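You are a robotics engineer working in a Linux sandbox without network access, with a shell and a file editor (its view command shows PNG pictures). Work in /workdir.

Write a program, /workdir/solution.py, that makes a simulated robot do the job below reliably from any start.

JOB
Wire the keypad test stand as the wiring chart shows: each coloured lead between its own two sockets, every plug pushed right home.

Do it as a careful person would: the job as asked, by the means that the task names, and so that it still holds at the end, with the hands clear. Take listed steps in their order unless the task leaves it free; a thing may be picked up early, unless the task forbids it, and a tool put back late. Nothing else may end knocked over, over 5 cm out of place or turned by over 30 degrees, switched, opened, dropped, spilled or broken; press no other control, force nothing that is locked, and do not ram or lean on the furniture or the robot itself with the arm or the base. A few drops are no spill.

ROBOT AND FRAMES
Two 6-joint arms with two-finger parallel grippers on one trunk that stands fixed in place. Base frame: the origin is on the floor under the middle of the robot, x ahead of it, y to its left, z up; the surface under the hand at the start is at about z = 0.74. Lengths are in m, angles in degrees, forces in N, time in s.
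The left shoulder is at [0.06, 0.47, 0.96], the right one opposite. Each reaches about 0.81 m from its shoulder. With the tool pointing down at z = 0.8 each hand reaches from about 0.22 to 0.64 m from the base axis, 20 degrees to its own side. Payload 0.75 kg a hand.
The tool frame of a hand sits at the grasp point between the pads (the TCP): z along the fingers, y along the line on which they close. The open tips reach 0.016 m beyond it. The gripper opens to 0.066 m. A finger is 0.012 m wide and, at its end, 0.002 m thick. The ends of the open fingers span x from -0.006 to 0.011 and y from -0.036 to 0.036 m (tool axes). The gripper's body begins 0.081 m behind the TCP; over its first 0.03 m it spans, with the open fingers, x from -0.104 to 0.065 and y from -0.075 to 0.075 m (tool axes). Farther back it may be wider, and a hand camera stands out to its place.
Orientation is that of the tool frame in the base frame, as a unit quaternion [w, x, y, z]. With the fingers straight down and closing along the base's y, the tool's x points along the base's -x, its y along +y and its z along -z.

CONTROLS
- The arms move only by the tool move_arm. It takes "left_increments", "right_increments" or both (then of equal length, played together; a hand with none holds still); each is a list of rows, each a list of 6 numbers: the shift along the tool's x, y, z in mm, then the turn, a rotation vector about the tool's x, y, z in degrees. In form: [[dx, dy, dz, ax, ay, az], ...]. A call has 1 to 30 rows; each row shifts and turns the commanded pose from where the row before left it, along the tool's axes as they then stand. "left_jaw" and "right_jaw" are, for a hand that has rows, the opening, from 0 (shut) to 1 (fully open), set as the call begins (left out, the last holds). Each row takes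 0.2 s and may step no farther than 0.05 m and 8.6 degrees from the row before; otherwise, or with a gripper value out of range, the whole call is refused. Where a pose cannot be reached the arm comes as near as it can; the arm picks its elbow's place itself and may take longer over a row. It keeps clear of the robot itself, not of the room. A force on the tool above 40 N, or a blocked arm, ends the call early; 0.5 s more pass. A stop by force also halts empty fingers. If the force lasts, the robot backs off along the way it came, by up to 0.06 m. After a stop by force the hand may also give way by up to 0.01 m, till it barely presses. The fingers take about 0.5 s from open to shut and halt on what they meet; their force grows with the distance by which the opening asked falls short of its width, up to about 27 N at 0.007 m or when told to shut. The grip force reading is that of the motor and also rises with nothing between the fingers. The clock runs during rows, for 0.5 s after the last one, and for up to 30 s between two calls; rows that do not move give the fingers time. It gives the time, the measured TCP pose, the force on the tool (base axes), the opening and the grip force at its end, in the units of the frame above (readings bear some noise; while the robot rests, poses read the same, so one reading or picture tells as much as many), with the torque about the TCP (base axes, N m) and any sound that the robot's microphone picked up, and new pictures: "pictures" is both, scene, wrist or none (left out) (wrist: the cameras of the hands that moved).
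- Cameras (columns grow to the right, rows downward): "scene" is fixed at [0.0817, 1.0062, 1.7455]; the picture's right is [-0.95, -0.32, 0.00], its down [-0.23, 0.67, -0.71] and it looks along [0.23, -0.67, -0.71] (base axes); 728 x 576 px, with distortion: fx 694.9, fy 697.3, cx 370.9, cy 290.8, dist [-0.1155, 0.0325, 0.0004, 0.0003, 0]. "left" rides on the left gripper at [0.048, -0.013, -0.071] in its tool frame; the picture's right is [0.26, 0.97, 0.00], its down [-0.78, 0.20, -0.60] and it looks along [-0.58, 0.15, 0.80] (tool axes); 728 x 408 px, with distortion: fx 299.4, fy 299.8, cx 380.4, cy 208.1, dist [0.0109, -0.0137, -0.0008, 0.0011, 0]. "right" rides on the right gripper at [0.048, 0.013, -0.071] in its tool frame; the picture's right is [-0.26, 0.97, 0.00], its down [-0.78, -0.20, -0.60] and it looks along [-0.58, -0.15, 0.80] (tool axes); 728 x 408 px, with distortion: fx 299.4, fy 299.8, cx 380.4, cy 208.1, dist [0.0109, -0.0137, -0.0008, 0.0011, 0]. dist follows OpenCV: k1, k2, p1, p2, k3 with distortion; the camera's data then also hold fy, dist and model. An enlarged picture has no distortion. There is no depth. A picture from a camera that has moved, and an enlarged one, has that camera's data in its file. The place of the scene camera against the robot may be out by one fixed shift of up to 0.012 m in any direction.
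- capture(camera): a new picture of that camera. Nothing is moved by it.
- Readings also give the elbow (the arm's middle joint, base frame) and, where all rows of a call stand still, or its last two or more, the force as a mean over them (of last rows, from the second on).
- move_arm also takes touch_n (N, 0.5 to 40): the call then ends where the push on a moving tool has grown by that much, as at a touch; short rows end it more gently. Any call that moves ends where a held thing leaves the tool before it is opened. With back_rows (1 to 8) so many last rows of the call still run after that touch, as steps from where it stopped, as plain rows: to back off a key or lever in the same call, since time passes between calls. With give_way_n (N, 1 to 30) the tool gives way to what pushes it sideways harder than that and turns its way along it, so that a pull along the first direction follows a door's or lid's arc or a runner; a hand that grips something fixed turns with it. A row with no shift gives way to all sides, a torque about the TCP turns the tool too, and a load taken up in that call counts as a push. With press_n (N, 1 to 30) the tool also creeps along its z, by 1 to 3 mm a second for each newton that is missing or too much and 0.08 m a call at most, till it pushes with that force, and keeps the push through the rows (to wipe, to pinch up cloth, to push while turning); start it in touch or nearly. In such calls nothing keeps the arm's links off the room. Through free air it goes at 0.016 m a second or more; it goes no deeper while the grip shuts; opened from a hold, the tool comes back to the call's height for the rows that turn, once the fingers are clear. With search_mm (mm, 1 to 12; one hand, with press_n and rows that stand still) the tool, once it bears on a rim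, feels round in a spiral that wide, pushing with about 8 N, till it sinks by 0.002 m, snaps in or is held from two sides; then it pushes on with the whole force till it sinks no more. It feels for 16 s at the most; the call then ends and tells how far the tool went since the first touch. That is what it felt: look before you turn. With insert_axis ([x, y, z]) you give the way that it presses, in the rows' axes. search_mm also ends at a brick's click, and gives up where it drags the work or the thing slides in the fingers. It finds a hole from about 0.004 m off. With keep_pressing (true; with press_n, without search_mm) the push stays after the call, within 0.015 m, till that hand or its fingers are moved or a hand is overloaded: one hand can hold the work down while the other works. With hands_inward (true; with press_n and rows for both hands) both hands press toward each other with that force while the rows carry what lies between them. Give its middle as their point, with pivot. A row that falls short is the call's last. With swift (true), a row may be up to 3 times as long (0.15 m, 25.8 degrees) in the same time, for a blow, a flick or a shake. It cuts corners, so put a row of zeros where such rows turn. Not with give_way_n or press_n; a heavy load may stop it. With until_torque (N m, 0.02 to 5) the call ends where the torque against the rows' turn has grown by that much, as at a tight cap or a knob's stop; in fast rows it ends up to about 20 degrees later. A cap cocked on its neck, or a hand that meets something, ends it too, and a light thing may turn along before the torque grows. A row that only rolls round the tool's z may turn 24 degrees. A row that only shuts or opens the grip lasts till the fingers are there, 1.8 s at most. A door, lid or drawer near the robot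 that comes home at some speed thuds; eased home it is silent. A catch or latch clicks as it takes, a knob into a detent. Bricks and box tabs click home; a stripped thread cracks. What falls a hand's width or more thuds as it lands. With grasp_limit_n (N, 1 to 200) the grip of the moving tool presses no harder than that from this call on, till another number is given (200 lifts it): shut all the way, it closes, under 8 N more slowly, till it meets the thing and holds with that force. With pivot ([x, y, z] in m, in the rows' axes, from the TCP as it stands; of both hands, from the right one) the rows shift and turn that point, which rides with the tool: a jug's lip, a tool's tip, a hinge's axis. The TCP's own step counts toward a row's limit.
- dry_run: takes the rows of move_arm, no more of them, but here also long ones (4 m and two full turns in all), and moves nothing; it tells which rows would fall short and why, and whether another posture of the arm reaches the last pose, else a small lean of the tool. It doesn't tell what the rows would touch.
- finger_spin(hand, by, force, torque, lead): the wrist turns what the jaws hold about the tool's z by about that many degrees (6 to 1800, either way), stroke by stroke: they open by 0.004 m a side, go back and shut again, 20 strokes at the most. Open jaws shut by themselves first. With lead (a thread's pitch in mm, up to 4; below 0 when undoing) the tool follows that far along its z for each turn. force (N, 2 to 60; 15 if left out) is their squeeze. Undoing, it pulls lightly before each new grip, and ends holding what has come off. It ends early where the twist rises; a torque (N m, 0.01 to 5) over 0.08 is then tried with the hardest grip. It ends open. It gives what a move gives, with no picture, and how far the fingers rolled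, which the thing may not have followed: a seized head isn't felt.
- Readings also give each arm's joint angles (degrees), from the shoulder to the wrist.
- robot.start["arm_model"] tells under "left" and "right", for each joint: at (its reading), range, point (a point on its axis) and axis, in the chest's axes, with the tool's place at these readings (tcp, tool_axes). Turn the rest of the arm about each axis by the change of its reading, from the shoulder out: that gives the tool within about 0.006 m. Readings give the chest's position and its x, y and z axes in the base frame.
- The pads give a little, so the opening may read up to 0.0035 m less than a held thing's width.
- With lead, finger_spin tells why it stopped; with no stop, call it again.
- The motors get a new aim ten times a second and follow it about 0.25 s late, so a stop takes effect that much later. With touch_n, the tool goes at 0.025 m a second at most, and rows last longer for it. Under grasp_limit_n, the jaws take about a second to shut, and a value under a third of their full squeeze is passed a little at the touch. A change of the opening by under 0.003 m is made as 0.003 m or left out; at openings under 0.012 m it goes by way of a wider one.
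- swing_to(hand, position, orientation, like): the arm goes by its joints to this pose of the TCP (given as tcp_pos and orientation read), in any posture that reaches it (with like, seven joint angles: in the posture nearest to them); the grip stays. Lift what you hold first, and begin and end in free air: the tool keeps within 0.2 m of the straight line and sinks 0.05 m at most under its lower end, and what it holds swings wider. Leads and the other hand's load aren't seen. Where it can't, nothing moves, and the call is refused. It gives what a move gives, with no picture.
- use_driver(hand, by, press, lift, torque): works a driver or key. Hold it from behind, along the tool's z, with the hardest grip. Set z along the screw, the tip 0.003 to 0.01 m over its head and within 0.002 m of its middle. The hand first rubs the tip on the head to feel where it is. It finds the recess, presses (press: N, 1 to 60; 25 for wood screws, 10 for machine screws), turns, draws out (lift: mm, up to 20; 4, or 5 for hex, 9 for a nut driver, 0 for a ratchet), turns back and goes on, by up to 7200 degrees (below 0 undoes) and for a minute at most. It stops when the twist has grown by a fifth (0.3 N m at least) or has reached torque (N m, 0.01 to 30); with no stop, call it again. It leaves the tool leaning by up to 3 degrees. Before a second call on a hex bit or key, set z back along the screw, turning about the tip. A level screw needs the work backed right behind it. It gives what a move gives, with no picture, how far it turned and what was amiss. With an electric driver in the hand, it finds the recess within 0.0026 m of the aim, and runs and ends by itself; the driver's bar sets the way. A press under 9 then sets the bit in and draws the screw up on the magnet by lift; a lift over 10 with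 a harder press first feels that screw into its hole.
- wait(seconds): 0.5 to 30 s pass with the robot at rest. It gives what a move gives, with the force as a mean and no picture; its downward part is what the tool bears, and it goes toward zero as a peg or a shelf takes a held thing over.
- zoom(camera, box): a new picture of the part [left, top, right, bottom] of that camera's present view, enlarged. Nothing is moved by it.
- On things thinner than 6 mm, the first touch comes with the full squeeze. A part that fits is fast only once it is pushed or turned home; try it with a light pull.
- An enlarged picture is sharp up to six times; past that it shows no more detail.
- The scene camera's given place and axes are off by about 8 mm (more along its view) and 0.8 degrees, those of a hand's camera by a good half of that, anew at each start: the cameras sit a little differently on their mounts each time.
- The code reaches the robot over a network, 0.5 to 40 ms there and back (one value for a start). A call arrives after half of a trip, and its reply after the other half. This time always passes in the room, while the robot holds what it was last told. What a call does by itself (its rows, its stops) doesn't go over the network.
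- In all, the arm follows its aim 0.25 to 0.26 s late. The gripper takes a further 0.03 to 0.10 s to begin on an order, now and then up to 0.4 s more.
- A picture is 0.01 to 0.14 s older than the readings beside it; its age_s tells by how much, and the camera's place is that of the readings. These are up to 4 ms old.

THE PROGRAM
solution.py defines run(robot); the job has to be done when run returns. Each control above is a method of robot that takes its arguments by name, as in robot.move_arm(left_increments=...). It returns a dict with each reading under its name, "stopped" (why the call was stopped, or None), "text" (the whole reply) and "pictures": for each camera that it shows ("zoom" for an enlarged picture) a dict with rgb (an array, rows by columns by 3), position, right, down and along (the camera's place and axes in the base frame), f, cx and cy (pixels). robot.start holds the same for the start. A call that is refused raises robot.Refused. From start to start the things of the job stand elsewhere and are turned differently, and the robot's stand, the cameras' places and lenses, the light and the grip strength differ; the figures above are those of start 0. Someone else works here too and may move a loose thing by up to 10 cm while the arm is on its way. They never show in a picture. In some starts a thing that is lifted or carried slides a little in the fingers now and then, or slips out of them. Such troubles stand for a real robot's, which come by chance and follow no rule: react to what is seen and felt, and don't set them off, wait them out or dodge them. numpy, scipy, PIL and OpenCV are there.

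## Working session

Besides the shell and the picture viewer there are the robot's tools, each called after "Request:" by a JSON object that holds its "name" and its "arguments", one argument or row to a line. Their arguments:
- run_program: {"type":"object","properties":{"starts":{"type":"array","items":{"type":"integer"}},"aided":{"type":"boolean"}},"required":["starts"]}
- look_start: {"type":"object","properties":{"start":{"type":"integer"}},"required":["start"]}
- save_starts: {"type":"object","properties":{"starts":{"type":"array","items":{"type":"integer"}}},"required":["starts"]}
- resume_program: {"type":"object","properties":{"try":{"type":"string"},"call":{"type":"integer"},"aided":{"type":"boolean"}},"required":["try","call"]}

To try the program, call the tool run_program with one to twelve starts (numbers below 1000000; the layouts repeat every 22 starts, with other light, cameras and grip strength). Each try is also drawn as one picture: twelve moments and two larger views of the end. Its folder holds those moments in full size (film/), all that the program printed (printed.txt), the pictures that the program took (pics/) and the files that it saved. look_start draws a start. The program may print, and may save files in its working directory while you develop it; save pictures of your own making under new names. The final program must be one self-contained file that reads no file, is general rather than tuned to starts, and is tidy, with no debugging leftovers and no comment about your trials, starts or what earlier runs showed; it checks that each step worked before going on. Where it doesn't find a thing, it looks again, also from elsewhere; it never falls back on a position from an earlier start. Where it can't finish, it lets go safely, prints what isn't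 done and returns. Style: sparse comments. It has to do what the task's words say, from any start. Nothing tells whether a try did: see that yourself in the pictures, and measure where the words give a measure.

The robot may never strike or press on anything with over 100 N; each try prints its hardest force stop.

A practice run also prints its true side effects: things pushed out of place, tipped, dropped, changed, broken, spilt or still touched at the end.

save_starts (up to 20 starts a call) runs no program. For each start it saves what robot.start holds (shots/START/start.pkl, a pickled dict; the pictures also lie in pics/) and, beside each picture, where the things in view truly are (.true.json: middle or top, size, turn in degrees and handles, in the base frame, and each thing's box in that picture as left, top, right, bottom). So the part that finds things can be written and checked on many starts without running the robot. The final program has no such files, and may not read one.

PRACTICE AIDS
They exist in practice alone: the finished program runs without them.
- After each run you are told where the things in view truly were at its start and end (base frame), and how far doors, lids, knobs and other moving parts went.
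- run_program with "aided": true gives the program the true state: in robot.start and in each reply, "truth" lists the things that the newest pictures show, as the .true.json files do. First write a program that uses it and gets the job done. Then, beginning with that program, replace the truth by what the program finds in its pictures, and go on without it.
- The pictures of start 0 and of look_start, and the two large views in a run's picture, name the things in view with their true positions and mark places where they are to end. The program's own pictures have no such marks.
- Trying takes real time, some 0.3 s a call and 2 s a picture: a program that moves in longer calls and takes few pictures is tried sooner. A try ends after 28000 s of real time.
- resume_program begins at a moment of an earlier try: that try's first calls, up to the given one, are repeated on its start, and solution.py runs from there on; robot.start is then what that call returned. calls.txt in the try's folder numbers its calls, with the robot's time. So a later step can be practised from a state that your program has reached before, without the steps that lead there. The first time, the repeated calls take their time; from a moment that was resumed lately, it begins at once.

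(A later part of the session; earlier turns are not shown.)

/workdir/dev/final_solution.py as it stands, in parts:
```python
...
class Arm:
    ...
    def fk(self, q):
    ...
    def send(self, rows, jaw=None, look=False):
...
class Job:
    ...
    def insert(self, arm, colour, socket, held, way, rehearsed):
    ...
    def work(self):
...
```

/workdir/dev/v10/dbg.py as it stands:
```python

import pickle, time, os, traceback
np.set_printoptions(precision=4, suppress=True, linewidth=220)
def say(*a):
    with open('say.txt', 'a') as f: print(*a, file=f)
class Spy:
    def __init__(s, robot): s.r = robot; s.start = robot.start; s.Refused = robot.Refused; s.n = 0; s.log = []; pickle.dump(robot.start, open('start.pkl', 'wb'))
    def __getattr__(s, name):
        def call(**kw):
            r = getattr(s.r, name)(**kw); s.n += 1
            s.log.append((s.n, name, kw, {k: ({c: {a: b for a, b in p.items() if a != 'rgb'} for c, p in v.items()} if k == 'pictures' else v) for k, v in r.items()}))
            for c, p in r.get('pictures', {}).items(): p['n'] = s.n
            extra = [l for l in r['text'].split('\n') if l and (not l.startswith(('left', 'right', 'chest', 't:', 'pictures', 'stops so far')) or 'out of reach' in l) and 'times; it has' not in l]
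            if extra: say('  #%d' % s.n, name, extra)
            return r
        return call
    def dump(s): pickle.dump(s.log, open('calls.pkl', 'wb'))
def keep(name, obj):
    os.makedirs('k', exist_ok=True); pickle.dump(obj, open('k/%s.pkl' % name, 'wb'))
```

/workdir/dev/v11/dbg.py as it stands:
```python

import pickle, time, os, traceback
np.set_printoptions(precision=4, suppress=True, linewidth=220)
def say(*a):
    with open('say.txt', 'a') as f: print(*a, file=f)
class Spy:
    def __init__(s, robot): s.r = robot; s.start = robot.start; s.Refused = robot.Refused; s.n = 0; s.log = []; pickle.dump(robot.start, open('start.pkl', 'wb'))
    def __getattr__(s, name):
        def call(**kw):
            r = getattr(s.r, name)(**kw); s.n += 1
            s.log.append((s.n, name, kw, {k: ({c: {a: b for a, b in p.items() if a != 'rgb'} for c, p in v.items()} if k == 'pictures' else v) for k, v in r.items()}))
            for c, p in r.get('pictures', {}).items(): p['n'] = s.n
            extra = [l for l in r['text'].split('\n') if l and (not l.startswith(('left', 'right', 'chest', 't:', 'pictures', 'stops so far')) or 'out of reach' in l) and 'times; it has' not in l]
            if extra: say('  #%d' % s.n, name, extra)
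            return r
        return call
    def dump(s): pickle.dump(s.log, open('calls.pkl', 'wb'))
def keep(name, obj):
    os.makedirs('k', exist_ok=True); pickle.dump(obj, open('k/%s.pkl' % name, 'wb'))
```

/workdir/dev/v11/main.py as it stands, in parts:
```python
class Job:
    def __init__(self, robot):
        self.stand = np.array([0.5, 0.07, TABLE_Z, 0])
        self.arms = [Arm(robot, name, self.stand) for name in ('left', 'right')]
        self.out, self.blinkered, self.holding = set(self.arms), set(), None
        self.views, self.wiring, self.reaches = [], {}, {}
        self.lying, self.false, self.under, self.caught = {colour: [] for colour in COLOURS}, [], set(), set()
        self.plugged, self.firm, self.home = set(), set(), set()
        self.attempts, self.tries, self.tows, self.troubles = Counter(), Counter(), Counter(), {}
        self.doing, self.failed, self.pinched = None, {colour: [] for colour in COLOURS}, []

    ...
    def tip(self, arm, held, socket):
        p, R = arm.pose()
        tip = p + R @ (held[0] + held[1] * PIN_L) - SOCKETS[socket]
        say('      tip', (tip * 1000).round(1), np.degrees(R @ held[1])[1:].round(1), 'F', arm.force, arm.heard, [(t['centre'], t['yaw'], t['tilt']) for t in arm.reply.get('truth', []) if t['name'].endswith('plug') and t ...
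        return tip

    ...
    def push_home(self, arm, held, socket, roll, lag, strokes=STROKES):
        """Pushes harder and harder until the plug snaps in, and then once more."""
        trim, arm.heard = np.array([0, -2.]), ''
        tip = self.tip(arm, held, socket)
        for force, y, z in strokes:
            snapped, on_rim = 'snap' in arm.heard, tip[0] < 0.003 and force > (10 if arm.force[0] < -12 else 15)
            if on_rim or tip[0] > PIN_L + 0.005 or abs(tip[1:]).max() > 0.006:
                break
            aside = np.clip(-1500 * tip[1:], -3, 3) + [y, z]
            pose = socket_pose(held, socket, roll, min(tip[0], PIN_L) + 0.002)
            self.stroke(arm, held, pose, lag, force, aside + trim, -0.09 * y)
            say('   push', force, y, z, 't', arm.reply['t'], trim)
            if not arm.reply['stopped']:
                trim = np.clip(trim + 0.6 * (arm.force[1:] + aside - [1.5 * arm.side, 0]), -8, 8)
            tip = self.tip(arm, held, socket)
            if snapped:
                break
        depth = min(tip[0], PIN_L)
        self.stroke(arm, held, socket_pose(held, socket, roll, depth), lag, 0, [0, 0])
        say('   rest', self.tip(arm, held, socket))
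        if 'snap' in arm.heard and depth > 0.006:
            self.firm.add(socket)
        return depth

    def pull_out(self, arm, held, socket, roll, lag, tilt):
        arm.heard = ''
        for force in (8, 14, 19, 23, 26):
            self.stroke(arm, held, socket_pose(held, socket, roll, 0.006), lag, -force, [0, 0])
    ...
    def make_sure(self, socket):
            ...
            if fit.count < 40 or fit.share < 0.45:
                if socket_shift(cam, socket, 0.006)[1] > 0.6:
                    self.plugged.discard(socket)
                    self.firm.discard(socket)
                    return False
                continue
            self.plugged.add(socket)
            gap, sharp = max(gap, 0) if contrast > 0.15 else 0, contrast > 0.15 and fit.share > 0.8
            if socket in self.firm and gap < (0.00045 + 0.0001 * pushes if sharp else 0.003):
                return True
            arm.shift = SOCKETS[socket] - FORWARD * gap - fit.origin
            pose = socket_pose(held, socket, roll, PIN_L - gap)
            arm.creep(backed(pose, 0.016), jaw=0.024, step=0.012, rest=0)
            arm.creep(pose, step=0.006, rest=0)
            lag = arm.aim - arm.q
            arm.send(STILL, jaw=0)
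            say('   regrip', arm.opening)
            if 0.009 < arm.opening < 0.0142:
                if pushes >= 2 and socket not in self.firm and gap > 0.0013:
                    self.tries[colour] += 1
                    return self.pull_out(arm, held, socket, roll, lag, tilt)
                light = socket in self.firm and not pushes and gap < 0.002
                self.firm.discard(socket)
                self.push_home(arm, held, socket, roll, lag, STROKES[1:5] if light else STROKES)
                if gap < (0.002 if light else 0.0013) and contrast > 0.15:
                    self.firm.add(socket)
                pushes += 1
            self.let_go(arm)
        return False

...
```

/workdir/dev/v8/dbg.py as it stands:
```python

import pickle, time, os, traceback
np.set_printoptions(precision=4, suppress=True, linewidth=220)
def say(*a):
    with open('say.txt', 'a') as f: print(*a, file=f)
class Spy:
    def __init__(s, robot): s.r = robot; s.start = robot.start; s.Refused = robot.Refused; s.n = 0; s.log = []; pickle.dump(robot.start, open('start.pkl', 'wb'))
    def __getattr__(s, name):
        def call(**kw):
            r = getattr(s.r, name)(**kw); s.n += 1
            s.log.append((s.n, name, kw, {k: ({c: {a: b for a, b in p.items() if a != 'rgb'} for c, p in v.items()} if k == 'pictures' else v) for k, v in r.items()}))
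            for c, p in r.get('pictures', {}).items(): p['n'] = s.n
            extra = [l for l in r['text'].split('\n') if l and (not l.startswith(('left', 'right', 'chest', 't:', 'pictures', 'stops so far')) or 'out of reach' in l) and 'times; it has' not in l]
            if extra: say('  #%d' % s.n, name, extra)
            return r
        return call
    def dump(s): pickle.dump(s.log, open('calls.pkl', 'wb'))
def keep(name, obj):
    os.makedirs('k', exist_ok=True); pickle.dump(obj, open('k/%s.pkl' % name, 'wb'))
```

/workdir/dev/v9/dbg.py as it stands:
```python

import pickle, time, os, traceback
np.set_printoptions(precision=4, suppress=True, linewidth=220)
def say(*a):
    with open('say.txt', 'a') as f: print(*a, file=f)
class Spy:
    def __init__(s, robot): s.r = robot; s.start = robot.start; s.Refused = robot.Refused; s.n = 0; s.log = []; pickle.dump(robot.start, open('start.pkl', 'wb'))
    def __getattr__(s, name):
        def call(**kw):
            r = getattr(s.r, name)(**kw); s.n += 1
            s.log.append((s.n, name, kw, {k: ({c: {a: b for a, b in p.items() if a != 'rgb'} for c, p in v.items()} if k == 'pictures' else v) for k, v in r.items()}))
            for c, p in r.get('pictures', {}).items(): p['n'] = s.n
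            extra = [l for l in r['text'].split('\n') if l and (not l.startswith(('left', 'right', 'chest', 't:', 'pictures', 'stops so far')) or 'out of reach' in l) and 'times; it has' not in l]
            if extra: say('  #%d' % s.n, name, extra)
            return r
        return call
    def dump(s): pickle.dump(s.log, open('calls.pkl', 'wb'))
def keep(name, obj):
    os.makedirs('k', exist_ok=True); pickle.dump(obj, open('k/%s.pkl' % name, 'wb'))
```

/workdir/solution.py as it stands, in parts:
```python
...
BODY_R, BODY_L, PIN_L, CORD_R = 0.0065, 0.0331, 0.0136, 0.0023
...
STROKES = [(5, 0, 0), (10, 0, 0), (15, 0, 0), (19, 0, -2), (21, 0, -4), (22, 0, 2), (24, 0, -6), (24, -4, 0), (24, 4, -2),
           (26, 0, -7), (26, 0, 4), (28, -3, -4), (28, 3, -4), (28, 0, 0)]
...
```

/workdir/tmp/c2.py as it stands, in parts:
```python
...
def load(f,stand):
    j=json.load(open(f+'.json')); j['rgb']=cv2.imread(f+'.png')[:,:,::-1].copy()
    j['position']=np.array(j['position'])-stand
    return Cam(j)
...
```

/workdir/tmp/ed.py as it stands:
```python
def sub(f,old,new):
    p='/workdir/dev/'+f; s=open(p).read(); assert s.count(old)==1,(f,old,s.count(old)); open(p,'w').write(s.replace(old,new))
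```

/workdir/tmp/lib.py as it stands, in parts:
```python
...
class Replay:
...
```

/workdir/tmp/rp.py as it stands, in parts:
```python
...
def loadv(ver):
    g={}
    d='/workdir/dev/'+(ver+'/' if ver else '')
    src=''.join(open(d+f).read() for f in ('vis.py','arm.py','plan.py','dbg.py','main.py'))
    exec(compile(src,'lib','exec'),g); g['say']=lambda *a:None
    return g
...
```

```bash
cd /workdir; cat > tmp/blk.py <<'E'
import sys; sys.path.insert(0,'/workdir/tmp')
from rp import *
run,ver=sys.argv[1],sys.argv[2]
g=loadv(ver); r=Replay(run); r.dump=lambda:None; out=[]
A=g['Arm']; send=A.send; st=g['Job'].stroke; cur={}
def stroke(self,arm,held,pose,lag,force,aside,twist=0):
    cur['f']=force; 
    try: return st(self,arm,held,pose,lag,force,aside,twist)
    finally: cur.clear()
def s(self,rows,**k):
    if not cur: return send(self,rows,**k)
    q0,sent,aim,t0=self.q.copy(),self.sent.copy(),self.aim.copy(),self.reply['t']
    try: return send(self,rows,**k)
    finally:
        P=lambda q:self.fk(q)
        out.append(dict(f=cur['f'],rows=rows,q0=q0,sent=sent,aim=aim,q1=self.q.copy(),p=[P(x)[0] for x in(q0,sent,aim,self.q)],R=[P(x)[1] for x in(q0,sent,aim,self.q)],stop=self.reply['stopped'],text=self.reply['text'],F=self.force.copy(),dt=self.reply['t']-t0,arm=self.name,n=r.n))
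A.send=s; g['Job'].stroke=stroke
try: g['Job'](r).work()
except Done: pass
pickle.dump(out,open(f'/workdir/tmp/blk_{run}.pkl','wb')); print(run,len(out))
E
ls -d runs/043_* | xargs -n1 basename | head -8 | timeout 570 xargs -P2 -I{} python tmp/blk.py {} v10
```

```text
043_start101 100
043_start113 106
043_start123 69
043_start124 79
043_start126 79
043_start125 84
043_start127 67
043_start128 135xargs: basename: terminated by signal 13
```

```bash
cd /workdir; cmp solution.py dev/final_solution.py && echo "solution.py = final build"; python - <<'E'
import glob,pickle,numpy as np
from scipy.spatial.transform import Rotation as Ro
D=sum((pickle.load(open(f,'rb')) for f in sorted(glob.glob('tmp/blk_*.pkl'))),[])
print(len(D)); print([d['text'][:330] for d in D if d['stop']][0])
T=[]
for d in D:
    if d['f']<=0: continue
    p=d['p'];R=d['R']
    T.append([d['f'],bool(d['stop']),np.linalg.norm(p[1]-p[0])*1e3,np.linalg.norm(p[2]-p[1])*1e3,np.linalg.norm(p[2]-p[0])*1e3,np.linalg.norm(p[3]-p[0])*1e3,np.degrees(Ro.from_matrix(R[0].T@R[2]).magnitude()),np.degrees(abs(d['aim']-d['q0']).max()),len(d['rows']),d['dt'],np.degrees(Ro.from_matrix(R[1].T@R[2]).magnitude())])
T=np.array(T); names='f blk lag0 step total moved ang maxq rows dt stepang'.split()
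for b in (0,1): print('blocked',b,(T[:,1]==b).sum(),{n:np.percentile(T[(T[:,1]==b)&(T[:,0]>=15),i],[0,10,50,90,100]).round(1).tolist() for i,n in enumerate(names) if i>1})
for fresh in (0,1):
    S=T[((T[:,2]<1)==fresh)&(T[:,0]>=15)]
    print('from no load' if fresh else 'loaded',len(S),'blocked %.2f'%S[:,1].mean())
    for lo in range(10,70,6):
        s=S[(S[:,4]>=lo)&(S[:,4]<lo+6)]
        if len(s): print('   total',lo,len(s),'%.2f'%s[:,1].mean())
E
```

```text
solution.py = final build
719
t: 318.8
left_tcp_pos: [0.4366, 0.133, 0.7883]
left_orientation: [0.116, 0.018, 0.993, 0.012]
left_contact_force: [-1.2, 1.2, -0.5]
left_moment: [-0.04, 0.06, 0.0]
left_opening: 0.0106
left_grasp_force: 33.0
left_joint angles: [45.9, 38.2, 0.0, 87.8, -14.3, 46.4, 53.0]
left_elbow: [0.222, 0.3029, 1.1591]
right_tcp_pos: [0.2776, 
blocked 0 502 {'lag0': [0.0, 20.9, 39.3, 62.1, 81.8], 'step': [1.7, 6.0, 14.2, 25.9, 96.1], 'total': [20.0, 28.6, 48.4, 76.2, 96.1], 'moved': [0.0, 0.3, 1.6, 4.3, 7.0], 'ang': [1.9, 3.1, 4.8, 6.6, 8.4], 'maxq': [1.9, 2.5, 4.4, 6.8, 8.2], 'rows': [1.0, 1.0, 1.0, 1.0, 3.0], 'dt': [0.7, 0.7, 0.7, 0.9, 1.1], 'stepang': [0.1, 0.4, 1.1, 2.4, 8.2]}
blocked 1 122 {'lag0': [0.0, 0.0, 0.0, 83.5, 96.3], 'step': [6.9, 19.2, 116.6, 167.7, 189.2], 'total': [75.7, 95.4, 118.0, 167.7, 189.2], 'moved': [0.0, 0.1, 0.5, 1.7, 4.1], 'ang': [6.3, 7.3, 9.7, 13.9, 15.7], 'maxq': [7.7, 8.2, 9.9, 13.9, 15.7], 'rows': [1.0, 1.0, 3.0, 4.0, 5.0], 'dt': [0.7, 1.0, 1.5, 1.5, 1.6], 'stepang': [0.4, 1.6, 9.7, 13.9, 15.7]}
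loaded 333 blocked 0.08
   total 16 2 0.00
   total 22 25 0.00
   total 28 42 0.00
   total 34 39 0.00
   total 40 33 0.00
   total 46 36 0.00
   total 52 29 0.00
   total 58 30 0.00
   total 64 24 0.00
from no load 101 blocked 0.95
```

```bash
cd /workdir; for s in 69:8 71:7; do d=runs/033_start${s%:*}; n=$(grep -n "seated ${s#*:} " $d/say.txt | head -1 | cut -d: -f1); sed -n "$n,+26p" $d/say.txt | grep "seated\|push\|tip" | cut -c1-120; echo; done; grep -n "STIFFNESS\b" dev/*.py | grep -v final_sol | head -5; cat dev/plan.py | sed -n 1,114p
```

```text
   seated 8 yellow left 25 150 0.93 [-2.5  0.9  0.4] [1.    0.    0.003] gap 0.8 0.50 call 377
      tip [13.3 -0.9  0.5] [-0.1  0.3] F [-5.2  5.7  0.8]  []
   push 10 0 0 t 529.7 [ 0. -2.]
      tip [13.7 -1.  -0.4] [-0.5  0.3] F [-13.7   1.3   5.7]  []
   push 15 0 0 t 530.5 [0.6518 0.937 ]
      tip [14.7 -0.6 -0.1] [-0.4  0.6] F [-12.9  -4.3  -4.5]  []
   push 19 0 -2 t 531.4 [-1.9504 -1.4177]
      tip [15.2 -0.6 -0.1] [-0.5  0.6] F [-22.8   2.6   3.6]  []
   push 21 0 -4 t 534.1 [-0.7681 -0.375 ]
      tip [14.6 -0.4  0.2] [-0.4  0.5] F [-3.4  3.4  1.7]  []
      tip [14.6 -0.4  0.2] [-0.3  0.4] F [-3.3  3.9  1.1]  []
   seated 8 yellow right 25 159 0.94 [0.  1.2 2.5] [ 1.    -0.023 -0.01 ] gap -0.6 0.41 call 390
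   seated 9 blue right 20 151 0.94 [0.6 1.2 2. ] [ 1.    -0.008 -0.03 ] gap -0.2 0.49 call 392

   seated 7 yellow left 20 168 0.95 [-2.  -0.8  0.6] [ 1.    -0.006 -0.004] gap 0.8 0.50 call 289
      tip [12.6 -0.3  0.1] [0.2 0.6] F [-3.4  5.8  0.9]  []
   push 10 0 0 t 340.8 [ 0. -2.]
      tip [12.8  0.1 -0.5] [0.4 0.1] F [-17.8   9.3   5.8]  []
   push 15 0 0 t 341.6 [4.9585 1.375 ]
      tip [14.4  0.9 -0.6] [0.4 0.1] F [-22.9   2.1  -0.2]  []
   push 19 0 -2 t 343.7 [5.2413 1.7311]
      tip [14.1 -0.2 -0.1] [0.  0.6] F [ 1.  -1.2  3.1]  []
   push 21 0 -4 t 346.6 [5.2413 1.7311]
      tip [14.1  0.  -0.1] [-0.5  1.3] F [ 0.9 -1.1  3.3]  []
      tip [14.   0.1 -0.2] [0.  0.6] F [-3.7  4.5  3.3]  []
   seated 7 yellow left 15 173 0.95 [-0.4 -0.3  1.2] [ 0.999 -0.021 -0.024] gap -0.2 0.47 call 302
   seated 8 yellow right 15 169 0.95 [0.1 0.6 1.1] [1.    0.    0.009] gap -0.2 0.50 call 305
   seated 9 blue right 15 167 0.94 [0.5 0.5 1.2] [1.    0.003 0.001] gap -0.2 0.50 call 307

dev/main.py:495:        arm.shove(q + lag + J.T @ wrench / STIFFNESS)
dev/vis.py:39:STIFFNESS = np.array([70, 160, 230, 50, 110, 50])
# Planning

def hand_points(opening):
    t = np.linspace(0, 1, 7)[:, None]
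    edges = []
    for side in (1, -1):
        c = finger_corners(opening, side)
        base = [[x, side * (opening / 2 + 0.04), -0.06] for x in (0.02, -0.025)]
        edges += [(c[1], c[4]), (c[3], c[6]), (c[2], c[5]), (c[4], base[0]), (c[6], base[1])]
        edges += [([-0.104, side * y, -0.081], [0.065, side * y, -0.081]) for y in (0.025, 0.075)]
        edges += [([0.03, side * 0.035, -0.052], [0.07, side * 0.035, -0.075])]
    return np.vstack([np.array(a) * (1 - t) + np.array(b) * t for a, b in edges])

def plug_box(socket):
    return SOCKETS[socket] - [0.045, BODY_R, BODY_R], SOCKETS[socket] + [0, BODY_R, BODY_R]

def gap_to(boxes, P):
    lo, hi = np.array(boxes).transpose(1, 0, 2)[:, :, None]
    return np.maximum(lo - P, P - hi).max(2).min()


def clearance(p, R, opening, plugged):
    local = hand_points(opening)
    P = p + local @ R.T
    return min(gap_to([*STAND_BOXES, CHART_BOX, RACK_BOX, *map(plug_box, plugged)], P), P[local[:, 2] < -0.02, 2].min())


def round_the_rack(start, poses):
    for (p0, R0), (p, R) in zip([start, *poses], poses):
        if np.linalg.norm(p - p0) > 0.08 and min(p0[1], p[1]) < -0.3:
            hand, spin = hand_points(0.066), rotation_vector(R @ R0.T)
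            swept = [p0 + (p - p0) * k + hand @ (rotv(spin * k) @ R0).T for k in np.linspace(0.1, 0.9, 9)]
            if gap_to([RACK_BOX], np.vstack(swept)) < 0.005:
                yield np.array([min(p0[0], p[0]), max(p0[1], p[1]), max(p0[2], p[2])]), rotv(spin / 2) @ R0
        yield p, R


def free_to_use(spot):
    return FREE_X[0] < spot[0] and FREE_Y[0] < spot[1] < FREE_Y[1]

def crowding(gap):
    return np.inf if gap < 0.002 else (max(0, 0.01 - gap) / 0.005) ** 2

def strain(arm, p, R):
    q, error = arm.joints(p, R)
    shoulder, elbow, roll, bend = *np.degrees(q[[1, 2, 5]]), np.degrees(q[4]) * np.cos(q[3])
    if error > 1e-4 or shoulder > 66 or elbow < 24 or bend < 3 or np.degrees(q[4]) > 120 or abs(roll) > 165:
        return np.inf
    posture = (max(0, shoulder - 50) / 10) ** 2 + (max(0, 45 - elbow) / 15) ** 2 + (max(0, 28 - bend) / 14) ** 2
    return posture + crowding(arm.room(q) - 0.008)

def grip_offset(tilt):
    return 0.018 if tilt > 10 else 0.02

def grip_pose(origin, axis, tilt):
    R = tool_axes(heading(axis), tilt)
    tip = origin - axis * grip_offset(tilt) + [0, 0, 0.005 * np.sin(np.radians(tilt)) - BODY_R]
    return tip - R @ [TIP_X, 0, TIP_Z], R

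def pinch(point, axis, tilt):
    """The plug that would be gripped in the same pose as the cord at this point."""
    return np.r_[point[:2], BODY_R] + axis * grip_offset(tilt), axis, tilt

def nominal_hold(tilt):
    return in_tool(grip_pose(np.zeros(3), FORWARD, tilt), np.zeros(3), FORWARD)

def pick_cost(arm, origin, axis, tilt, plugged):
    pose = grip_pose(origin, axis, tilt)
    room = min(clearance(*pose, 0.022, plugged), clearance(*backed(pose, 0.025), OPENING, plugged))
    return 0.4 * strain(arm, *pose) + 0.1 * strain(arm, *backed(pose, HOVER)) + crowding(room) + ((tilt - 17) / 15) ** 2

def socket_pose(held, socket, roll, depth):
    origin, axis = held
    R = tool_axes(0, np.degrees(np.arctan2(axis[2], -axis[0])), roll)
    R = rotv(np.cross(R @ axis, FORWARD + UP * 0.008)) @ R
    return SOCKETS[socket] + FORWARD * (depth - PIN_L) - R @ origin, R

def socket_cost(arm, held, socket, roll, plugged):
    pose = socket_pose(held, socket, roll, PIN_L)
    return crowding(clearance(*pose, 0.02, plugged - {socket}) + 0.001) + strain(arm, *pose) + (roll / 18) ** 2

def best_roll(arm, held, socket, plugged):
    best = (np.inf, 0)
    for roll in np.multiply(ROLLS, -arm.side):
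        if (roll / 18) ** 2 < best[0]:
            best = min(best, (socket_cost(arm, held, socket, roll, plugged), roll))
    return best

def peephole(arm, held, socket, pose):
    """The pose near this one from which the camera sees the socket past the fingers and the plug."""
    cam, free = arm.in_hand(), arm.unhidden(arm.lens).astype(np.uint8)
    cv2.fillConvexPoly(free, silhouette(cam, *held, BODY_R, BODY_L), 0)
    offsets = np.array([[0, y, z] for y in range(-14, 15) for z in range(9)]) * 0.001
    room = sample(cv2.distanceTransform(free, cv2.DIST_L2, 5), cam.px((SOCKETS[socket] - pose[0] - offsets) @ pose[1]))
    return shifted(pose, offsets[np.argmax(np.minimum(np.nan_to_num(room), 22) - 500 * np.linalg.norm(offsets, axis=1))])

def beside_stand(origin):
    return origin[0] > 0 and abs(origin[1]) < 0.33


def dragged(origin, socket):
    away = (origin - SOCKETS[socket]) * [1, 1, 0]
    far = np.linalg.norm(away)
    return origin if far < 0.26 else np.r_[min(away[0], -0.06), SOCKET_Y[socket] + away[1] * 0.26 / far, BODY_R]

def trail(stretch, targets, plug):
    """Where a plug gets to when its cord is drawn to each of the targets, and whether it scrapes the stand."""
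    scrapes = 0
    for part in np.linspace(0, 1, 20):
        hand = stretch.point + (targets - stretch.point) * part
        plug = hand + unit(plug - hand) * np.minimum(np.linalg.norm(plug - hand, axis=1, keepdims=True), stretch.back)
        scrapes += (plug[:, 0] > -0.005) & (abs(plug[:, 1]) < 0.262)
    return plug, scrapes / 20
```

```bash
cd /workdir; python - <<'E'
import glob,pickle,numpy as np
np.set_printoptions(linewidth=170,suppress=True,precision=1)
for f in sorted(glob.glob('tmp/blk_*.pkl')):
    D=pickle.load(open(f,'rb'))
    for a,d in zip(D,D[1:]):
        if d['stop'] and not a['stop'] and d['f']>0:
            print(f[-7:-4],d['n'],d['arm'][0],d['f'],'q',np.degrees(d['q1']).round(),'prev err',np.degrees(a['aim']-a['q1']),'F',a['F'],'err',np.degrees(d['aim']-d['q1']))
print(d['text'][-400:])
print([d['stop'] for d in D if d['stop']][:1])
E
```

```text
101 262 l 24 q [ 46.  38.  88. -14.  46.  53.] prev err [-7.4 -1.6 -1.8 -2.3 -1.9 -0.2] F [-27.3   0.2  -2.9] err [-7.6 -0.1 -1.3 -2.  -1.8 -0.3]
101 311 r 22 q [ 56.  52.  62. -20.  57.  63.] prev err [-7.3  0.4 -0.5 -3.2 -0.8 -0. ] F [-20.5  -1.9   4.8] err [-7.9 -1.  -1.1 -4.  -1.1  0.5]
101 318 r 26 q [ 56.  52.  62. -21.  56.  64.] prev err [-7.9 -0.1 -1.7 -2.5 -0.5 -0.4] F [-22.3   1.    2. ] err [-8.5  0.7 -1.5 -2.8 -0.4 -1. ]
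101 342 r 21 q [ 52.  47.  71. -15.  53.  58.] prev err [-7.2  0.2 -1.2 -2.7 -0.4  0.2] F [-22.1   0.2   0.8] err [-8.   0.9 -1.8 -2.8 -0.5 -0.3]
101 364 r 22 q [ 59.  61.  47. -17.  44.  71.] prev err [-7.4  0.5 -0.3 -1.7 -0.3  0.2] F [-19.6  -4.9   4.8] err [-8.4 -1.2 -0.8 -2.3 -1.1 -0.1]
123 289 r 19 q [ 60.  60.  48. -16.  44.  70.] prev err [-7.1 -0.1 -1.3 -2.3 -0.4  0. ] F [-16.4  -1.5  -2.5] err [-8.8  0.6 -1.6 -2.8 -0.  -0. ]
124 165 l 21 q [ 52.  52.  61. -10.  60.  59.] prev err [-7.1 -0.8  0.2 -3.2 -1.5  0.3] F [-22.6   1.3   2. ] err [-8.1 -0.  -0.5 -3.2 -1.6  0. ]
124 189 r 21 q [ 54.  49.  68. -17.  56.  64.] prev err [-8.2  0.6 -2.2 -3.1 -0.6 -0.5] F [-25.1  -1.2   3.3] err [-8.7  0.7 -2.4 -3.5 -0.7 -0.4]
124 215 r 24 q [ 49.  40.  85. -18.  46.  61.] prev err [-6.8  1.  -1.6 -2.7 -0.7  0. ] F [-24.4  -0.2   7.5] err [-7.8  0.1 -2.5 -3.4 -0.7 -0.7]
124 237 r 21 q [52. 52. 61. -5. 54. 58.] prev err [-7.7  0.7 -1.8 -2.6 -0.7 -0.2] F [-24.6  -4.4   4.6] err [-9.   0.6 -2.1 -3.2 -0.6 -0.2]
125 254 l 21 q [44. 54. 58. -9. 47. 50.] prev err [-7.2 -0.6 -0.8 -1.7 -2.  -0. ] F [-26.3   5.4   3.2] err [-8.9 -0.5 -0.5 -1.8 -2.6 -0.2]
125 278 r 19 q [45. 58. 54. -6. 41. 47.] prev err [-6.6 -1.1  0.2 -1.7 -1.5 -0.2] F [-16.5  -0.4  -2.2] err [-8.6 -0.2 -0.3 -2.  -1.7 -0.3]
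125 300 r 21 q [ 44.  56.  54. -12.  50.  47.] prev err [-7.2  0.9 -1.1 -2.4 -0.4  0.2] F [-25.7  -2.7   8.6] err [-8.7  0.5 -1.5 -2.9 -0.6 -0. ]
126 169 l 21 q [ 45.  48.  70. -11.  52.  57.] prev err [-6.7  0.2 -1.7 -2.2 -1.   0. ] F [-25.1   2.6   3.8] err [-7.8  0.3 -1.5 -2.4 -1.6 -0. ]
126 171 l 22 q [ 45.  48.  70. -11.  51.  57.] prev err [-7.6  0.3 -1.5 -2.9 -1.3  0.4] F [-27.6   2.9   4.6] err [-8.3 -0.9 -2.1 -3.4 -1.5  0.1]
126 236 r 21 q [ 50.  55.  57. -11.  48.  55.] prev err [-6.5  0.2 -1.1 -2.6 -1.  -0. ] F [-22.4  -5.2   0.8] err [-8.   0.1  0.1 -2.8 -1.9  0.3]
126 260 r 19 q [ 56.  60.  49. -24.  47.  67.] prev err [-5.7 -0.2 -0.6 -2.1 -0.9 -0.2] F [-18.8  -6.2   0.7] err [-8.1  0.1 -1.2 -2.4 -0.4 -0.6]
127 115 l 21 q [ 58.  55.  56. -23.  60.  69.] prev err [-7.1  0.  -0.7 -2.3 -0.9 -0.2] F [-21.2   4.4   2.7] err [-8.4  0.3 -0.7 -2.6 -1.1 -0.3]
127 245 r 19 q [ 58.  58.  52. -16.  52.  67.] prev err [-6.   0.3 -0.9 -1.8 -0.2 -0.5] F [-18.5  -4.1   3.6] err [-7.8  0.  -0.5 -2.3 -0.4 -0.2]
128 73 r 21 q [ 51.  54.  59. -23.  57.  55.] prev err [-7.2  0.  -0.6 -2.8 -1.   0.1] F [-23.9  -0.9   3. ] err [-8.  -0.1 -0.5 -3.1 -1.5  0.1]
128 169 l 21 q [ 52.  60.  47. -14.  55.  60.] prev err [-7.6  0.6  0.1 -3.  -1.5  0.1] F [-24.    4.1   8.8] err [-9.4  0.4 -0.2 -3.7 -1.8 -0.1]
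128 201 l 19 q [ 48.  52.  62. -18.  56.  57.] prev err [-5.6  0.1 -1.6 -2.3 -0.4 -0.2] F [-25.3   6.1   4. ] err [-8.4  0.  -1.9 -3.1 -0.6 -0.2]
128 325 l 15 q [ 53.  59.  50. -19.  51.  65.] prev err [-6.5 -0.5  0.3 -1.9 -1.1 -0.4] F [-20.4   4.2   0.5] err [-9.5 -0.7  0.3 -3.2 -1.4  0.4]
128 358 l 15 q [ 52.  62.  44. -13.  57.  60.] prev err [-6.9 -1.   1.2 -2.9 -1.9  0.5] F [-24.3   6.    2.5] err [-10.   -1.5   0.9  -4.1  -2.1   0.4]
128 393 r 19 q [ 51.  55.  58. -18.  48.  56.] prev err [-7.2 -0.8 -1.9 -2.5 -0.4 -0.5] F [-19.1   3.5   0.5] err [-7.8 -1.  -2.1 -2.7 -1.  -0.8]
128 395 r 21 q [ 51.  55.  57. -18.  49.  55.] prev err [-7.8 -1.1 -1.9 -2.7 -1.2 -0.3] F [-25.8  -6.6  -6.1] err [-9.8  0.4 -1.  -3.4 -1.1 -0. ]
ce: [2.7, 0.4, -3.8]
right_moment: [0.08, -0.13, 0.04]
right_opening: 0.0114
right_grasp_force: 33.1
right_joint angles: [51.0, 54.7, 0.0, 58.1, -18.1, 47.4, 55.5]
right_elbow: [0.2362, -0.2531, 1.0849]
right joints allow a turn about the tool's z of: [120.0, -230.0]
chest position: [0.0002, 0.0, 0.9602]
chest axes: [[1.0, 0.0, -0.0002], [0.0, 1.0, -0.0001], [0.0002, 0.0001, 1.0]]
stops so far: 66
['stopped in row 1 (right hand): the arm was blocked; the commanded pose is now the measured one']
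```

```bash
cd /workdir; python - <<'E'
for s in (138,144):
    L=[l.split() for l in open(f'runs/045_start{s}/calls.txt') if l[0].isdigit()]
    t=[float(l[1]) for l in L]; nm=[l[3] for l in L]
    i=0; out=[]
    while i<len(L):
        j=i
        while j<len(L) and nm[j]=='move_arm': j+=1
        if j-i>=10: out.append((i,[round(t[k]-t[k-1],1) for k in range(i,j)]))
        i=j+1
    print(s)
    for o in out: print('  ',o[0],' '.join(map(str,o[1])))
E
head -3 runs/045_start138/calls.txt
```

```text
138
   40 1.5 0.9 0.9 1.0 0.7 1.3 0.8 0.7 1.0 0.7 0.7 1.3 0.8 1.9 1.8 2.9 3.3
   66 1.5 1.2 0.9 0.8 1.1 1.1 0.8 0.7 0.7 0.8 0.6 1.5 0.8 1.7 2.8 2.1 1.6 11.9 1.3 1.3 1.1 0.7 1.0 2.3 0.9 1.2 2.3 2.2 3.7
   105 1.4 0.7 0.8 0.7 0.7 1.0 0.7 0.7 0.7 1.2 0.7 2.1 2.1 3.2
   128 1.2 0.8 0.9 1.2 0.7 1.5 0.7 0.8 0.7 0.7 0.8 0.7 0.7 1.0 1.9 2.3 2.0 3.5
   155 1.2 0.8 1.1 0.7 0.8 0.8 0.7 0.8 0.7 0.7 0.7 2.0 2.1 3.5
   179 1.3 0.7 0.9 1.0 0.7 0.7 0.8 0.7 0.7 1.0 1.7 1.7 3.3
   201 1.5 0.8 0.9 0.9 0.8 0.8 0.7 0.8 0.9 2.1 1.7 2.8
   222 1.6 0.8 1.1 0.7 0.8 0.7 0.7 0.8 1.9 2.0 3.6
   243 2.2 0.8 0.7 0.9 0.8 0.7 0.7 0.8 0.7 0.8 2.2 1.9 2.8
   266 2.0 0.7 0.8 0.7 1.0 0.7 0.7 0.8 0.7 0.7 0.8 1.6 1.5 0.7 2.1 2.9
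144
   39 1.2 0.9 0.7 1.2 0.7 0.8 0.7 0.8 0.7 2.0 1.8 2.8
   60 1.2 0.9 0.9 0.8 0.7 0.8 0.7 0.8 0.7 1.0 1.9 2.1 1.6 1.9 2.0 9.6 1.2 1.1 1.0 3.1 1.0 1.1 2.1 2.1 3.5
   95 2.2 0.8 0.7 1.1 0.8 0.8 0.8 0.7 0.8 2.1 1.9 3.2
   117 2.1 0.8 0.9 0.9 0.8 0.7 0.8 0.9 1.0 1.5
   130 2.0 0.8 0.9 1.1 1.0 1.1 0.8 0.7 0.8 0.7 0.7 1.2 1.6 1.5 1.5 1.2 0.9 1.7 0.7 2.1 2.0 3.9 2.9
   163 1.3 0.7 0.8 0.7 1.0 1.1 0.7 0.8 0.7 0.8 0.7 0.8 1.2 1.6 0.7 2.0 1.9 3.2
   190 1.3 0.7 0.9 0.9 0.7 0.8 0.7 0.8 1.1 0.7 2.4 1.7 4.2 3.2
   213 1.8 0.8 0.7 1.0 1.5 1.2 0.7 0.7 0.8 0.7 0.8 0.7 2.0 2.3 2.0 3.3
   238 2.1 0.7 1.0 1.1 0.8 0.7 1.0 0.7 0.8 0.7 0.9 2.0 2.5 1.8 3.6
   262 1.3 0.8 0.9 1.2 0.7 0.8 0.7 0.8 0.7 0.8 0.7 0.9 0.8 0.8 0.9 2.6 1.7 3.2
   298 1.4 0.7 0.8 0.9 0.8 0.7 0.8 1.1 1.6 1.6 1.5 1.5 1.5 1.4 1.4 0.8 2.6 2.4
1 1.2 s move_arm
2 3.7 s move_arm
3 3.8 s zoom
```

```bash
cd /workdir; python - <<'E'
import sys; sys.path.insert(0,'tmp')
from ed import sub
sub('main.py', "self.plugged, self.firm, self.home = set(), set(), set()", "self.plugged, self.firm, self.cut_short, self.home = set(), set(), set(), set()")
sub('main.py', """        depth = min(tip[0], PIN_L)
        self.stroke(""", """        depth, stopped = min(tip[0], PIN_L), arm.reply['stopped']
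        self.stroke(""")
sub('main.py', """            self.firm.add(socket)
        return depth
""", """            self.firm.add(socket)
            if stopped:
                say('   CUT SHORT', socket)
                self.cut_short.add(socket)
        return depth
""")
sub('main.py', """            if socket in self.firm and gap < (0.00045 + 0.0001 * pushes if sharp else 0.003):
                return True
""", """            slight = gap < (0.002 if sharp else 0.003)
            if socket in self.cut_short:
                flush = sharp and gap < 0.0001
            else:
                flush = gap < 0.00035 + 0.00015 * pushes if sharp else slight
            self.cut_short.discard(socket)
            if socket in self.firm and flush:
                return True
""")
sub('main.py', """                light = socket in self.firm and not pushes and gap < 0.002
                self.firm.discard(socket)
                self.push_home(arm, held, socket, roll, lag, STROKES[1:5] if light else STROKES)
                if gap < (0.002 if light else 0.0013) and contrast > 0.15:
                    self.firm.add(socket)
""", """                light = socket in self.firm and not pushes and slight
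                if not light:
                    self.firm.discard(socket)
                self.push_home(arm, held, socket, roll, lag, STROKES[1:5] if light else STROKES)
                if gap < 0.0013 and contrast > 0.15:
                    self.firm.add(socket)
""")
E
sed -n '/def make_sure/,/def wire_all/p' dev/main.py | grep -v "say("; bash dev/mk.sh; python -m py_compile solution.py; mkdir -p dev/v12; cp dev/{vis,arm,plan,dbg,main}.py dev/v12/
```

```text
    def make_sure(self, socket):
        """Looks at the plug in this socket and pushes it again until no gap is left. Returns whether it is home."""
        colour = self.wiring[socket]
        ways = [(self.reach(a, socket, t)[0] + ((t - 17) / 15) ** 2 + (a not in self.out), a, t)
                for a, t in product(self.arms, TILTS)]
        pushes = 0
        for cost, arm, tilt in sorted(ways, key=lambda w: w[0])[:5]:
            if cost == np.inf:
                break
            held, roll = nominal_hold(tilt), self.reach(arm, socket, tilt)[1]
            pose = socket_pose(held, socket, roll, PIN_L)
            self.use(arm).forget()
            far = np.linalg.norm(arm.pose()[0] - backed(pose, HOVER)[0]) > 0.12
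            arm.move(*[backed(pose, d) for d in (0.09, HOVER)[not far:]], jaw=0.04, rest=1)
            zoom = arm.zoom(SOCKETS[socket] + [[0.005, 0, 0.008], [-0.055, 0, 0]], 24)
            cam, usable = arm.camera(zoom), arm.unhidden(zoom)
            fit = fit_plug(cam, colour, guesses(SOCKETS[socket], FORWARD, SEATED), [0.004, 0.004, 0.002, 0.04, 0.02], usable)
            gap, contrast = plug_gap(cam, usable, fit.origin, fit.axis)
            if fit.count < 40 or fit.share < 0.45:
                if socket_shift(cam, socket, 0.006)[1] > 0.6:
                    self.plugged.discard(socket)
                    self.firm.discard(socket)
                    return False
                continue
            self.plugged.add(socket)
            gap, sharp = max(gap, 0) if contrast > 0.15 else 0, contrast > 0.15 and fit.share > 0.8
            slight = gap < (0.002 if sharp else 0.003)
            if socket in self.cut_short:
                flush = sharp and gap < 0.0001
            else:
                flush = gap < 0.00035 + 0.00015 * pushes if sharp else slight
            self.cut_short.discard(socket)
            if socket in self.firm and flush:
                return True
            arm.shift = SOCKETS[socket] - FORWARD * gap - fit.origin
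            pose = socket_pose(held, socket, roll, PIN_L - gap)
            arm.creep(backed(pose, 0.016), jaw=0.024, step=0.012, rest=0)
            arm.creep(pose, step=0.006, rest=0)
            lag = arm.aim - arm.q
            arm.send(STILL, jaw=0)
            if 0.009 < arm.opening < 0.0142:
                if pushes >= 2 and socket not in self.firm and gap > 0.0013:
                    self.tries[colour] += 1
                    return self.pull_out(arm, held, socket, roll, lag, tilt)
                light = socket in self.firm and not pushes and slight
                if not light:
                    self.firm.discard(socket)
                self.push_home(arm, held, socket, roll, lag, STROKES[1:5] if light else STROKES)
                if gap < 0.0013 and contrast > 0.15:
                    self.firm.add(socket)
                pushes += 1
            self.let_go(arm)
        return False

    def wire_all(self):
1697 solution.py
```

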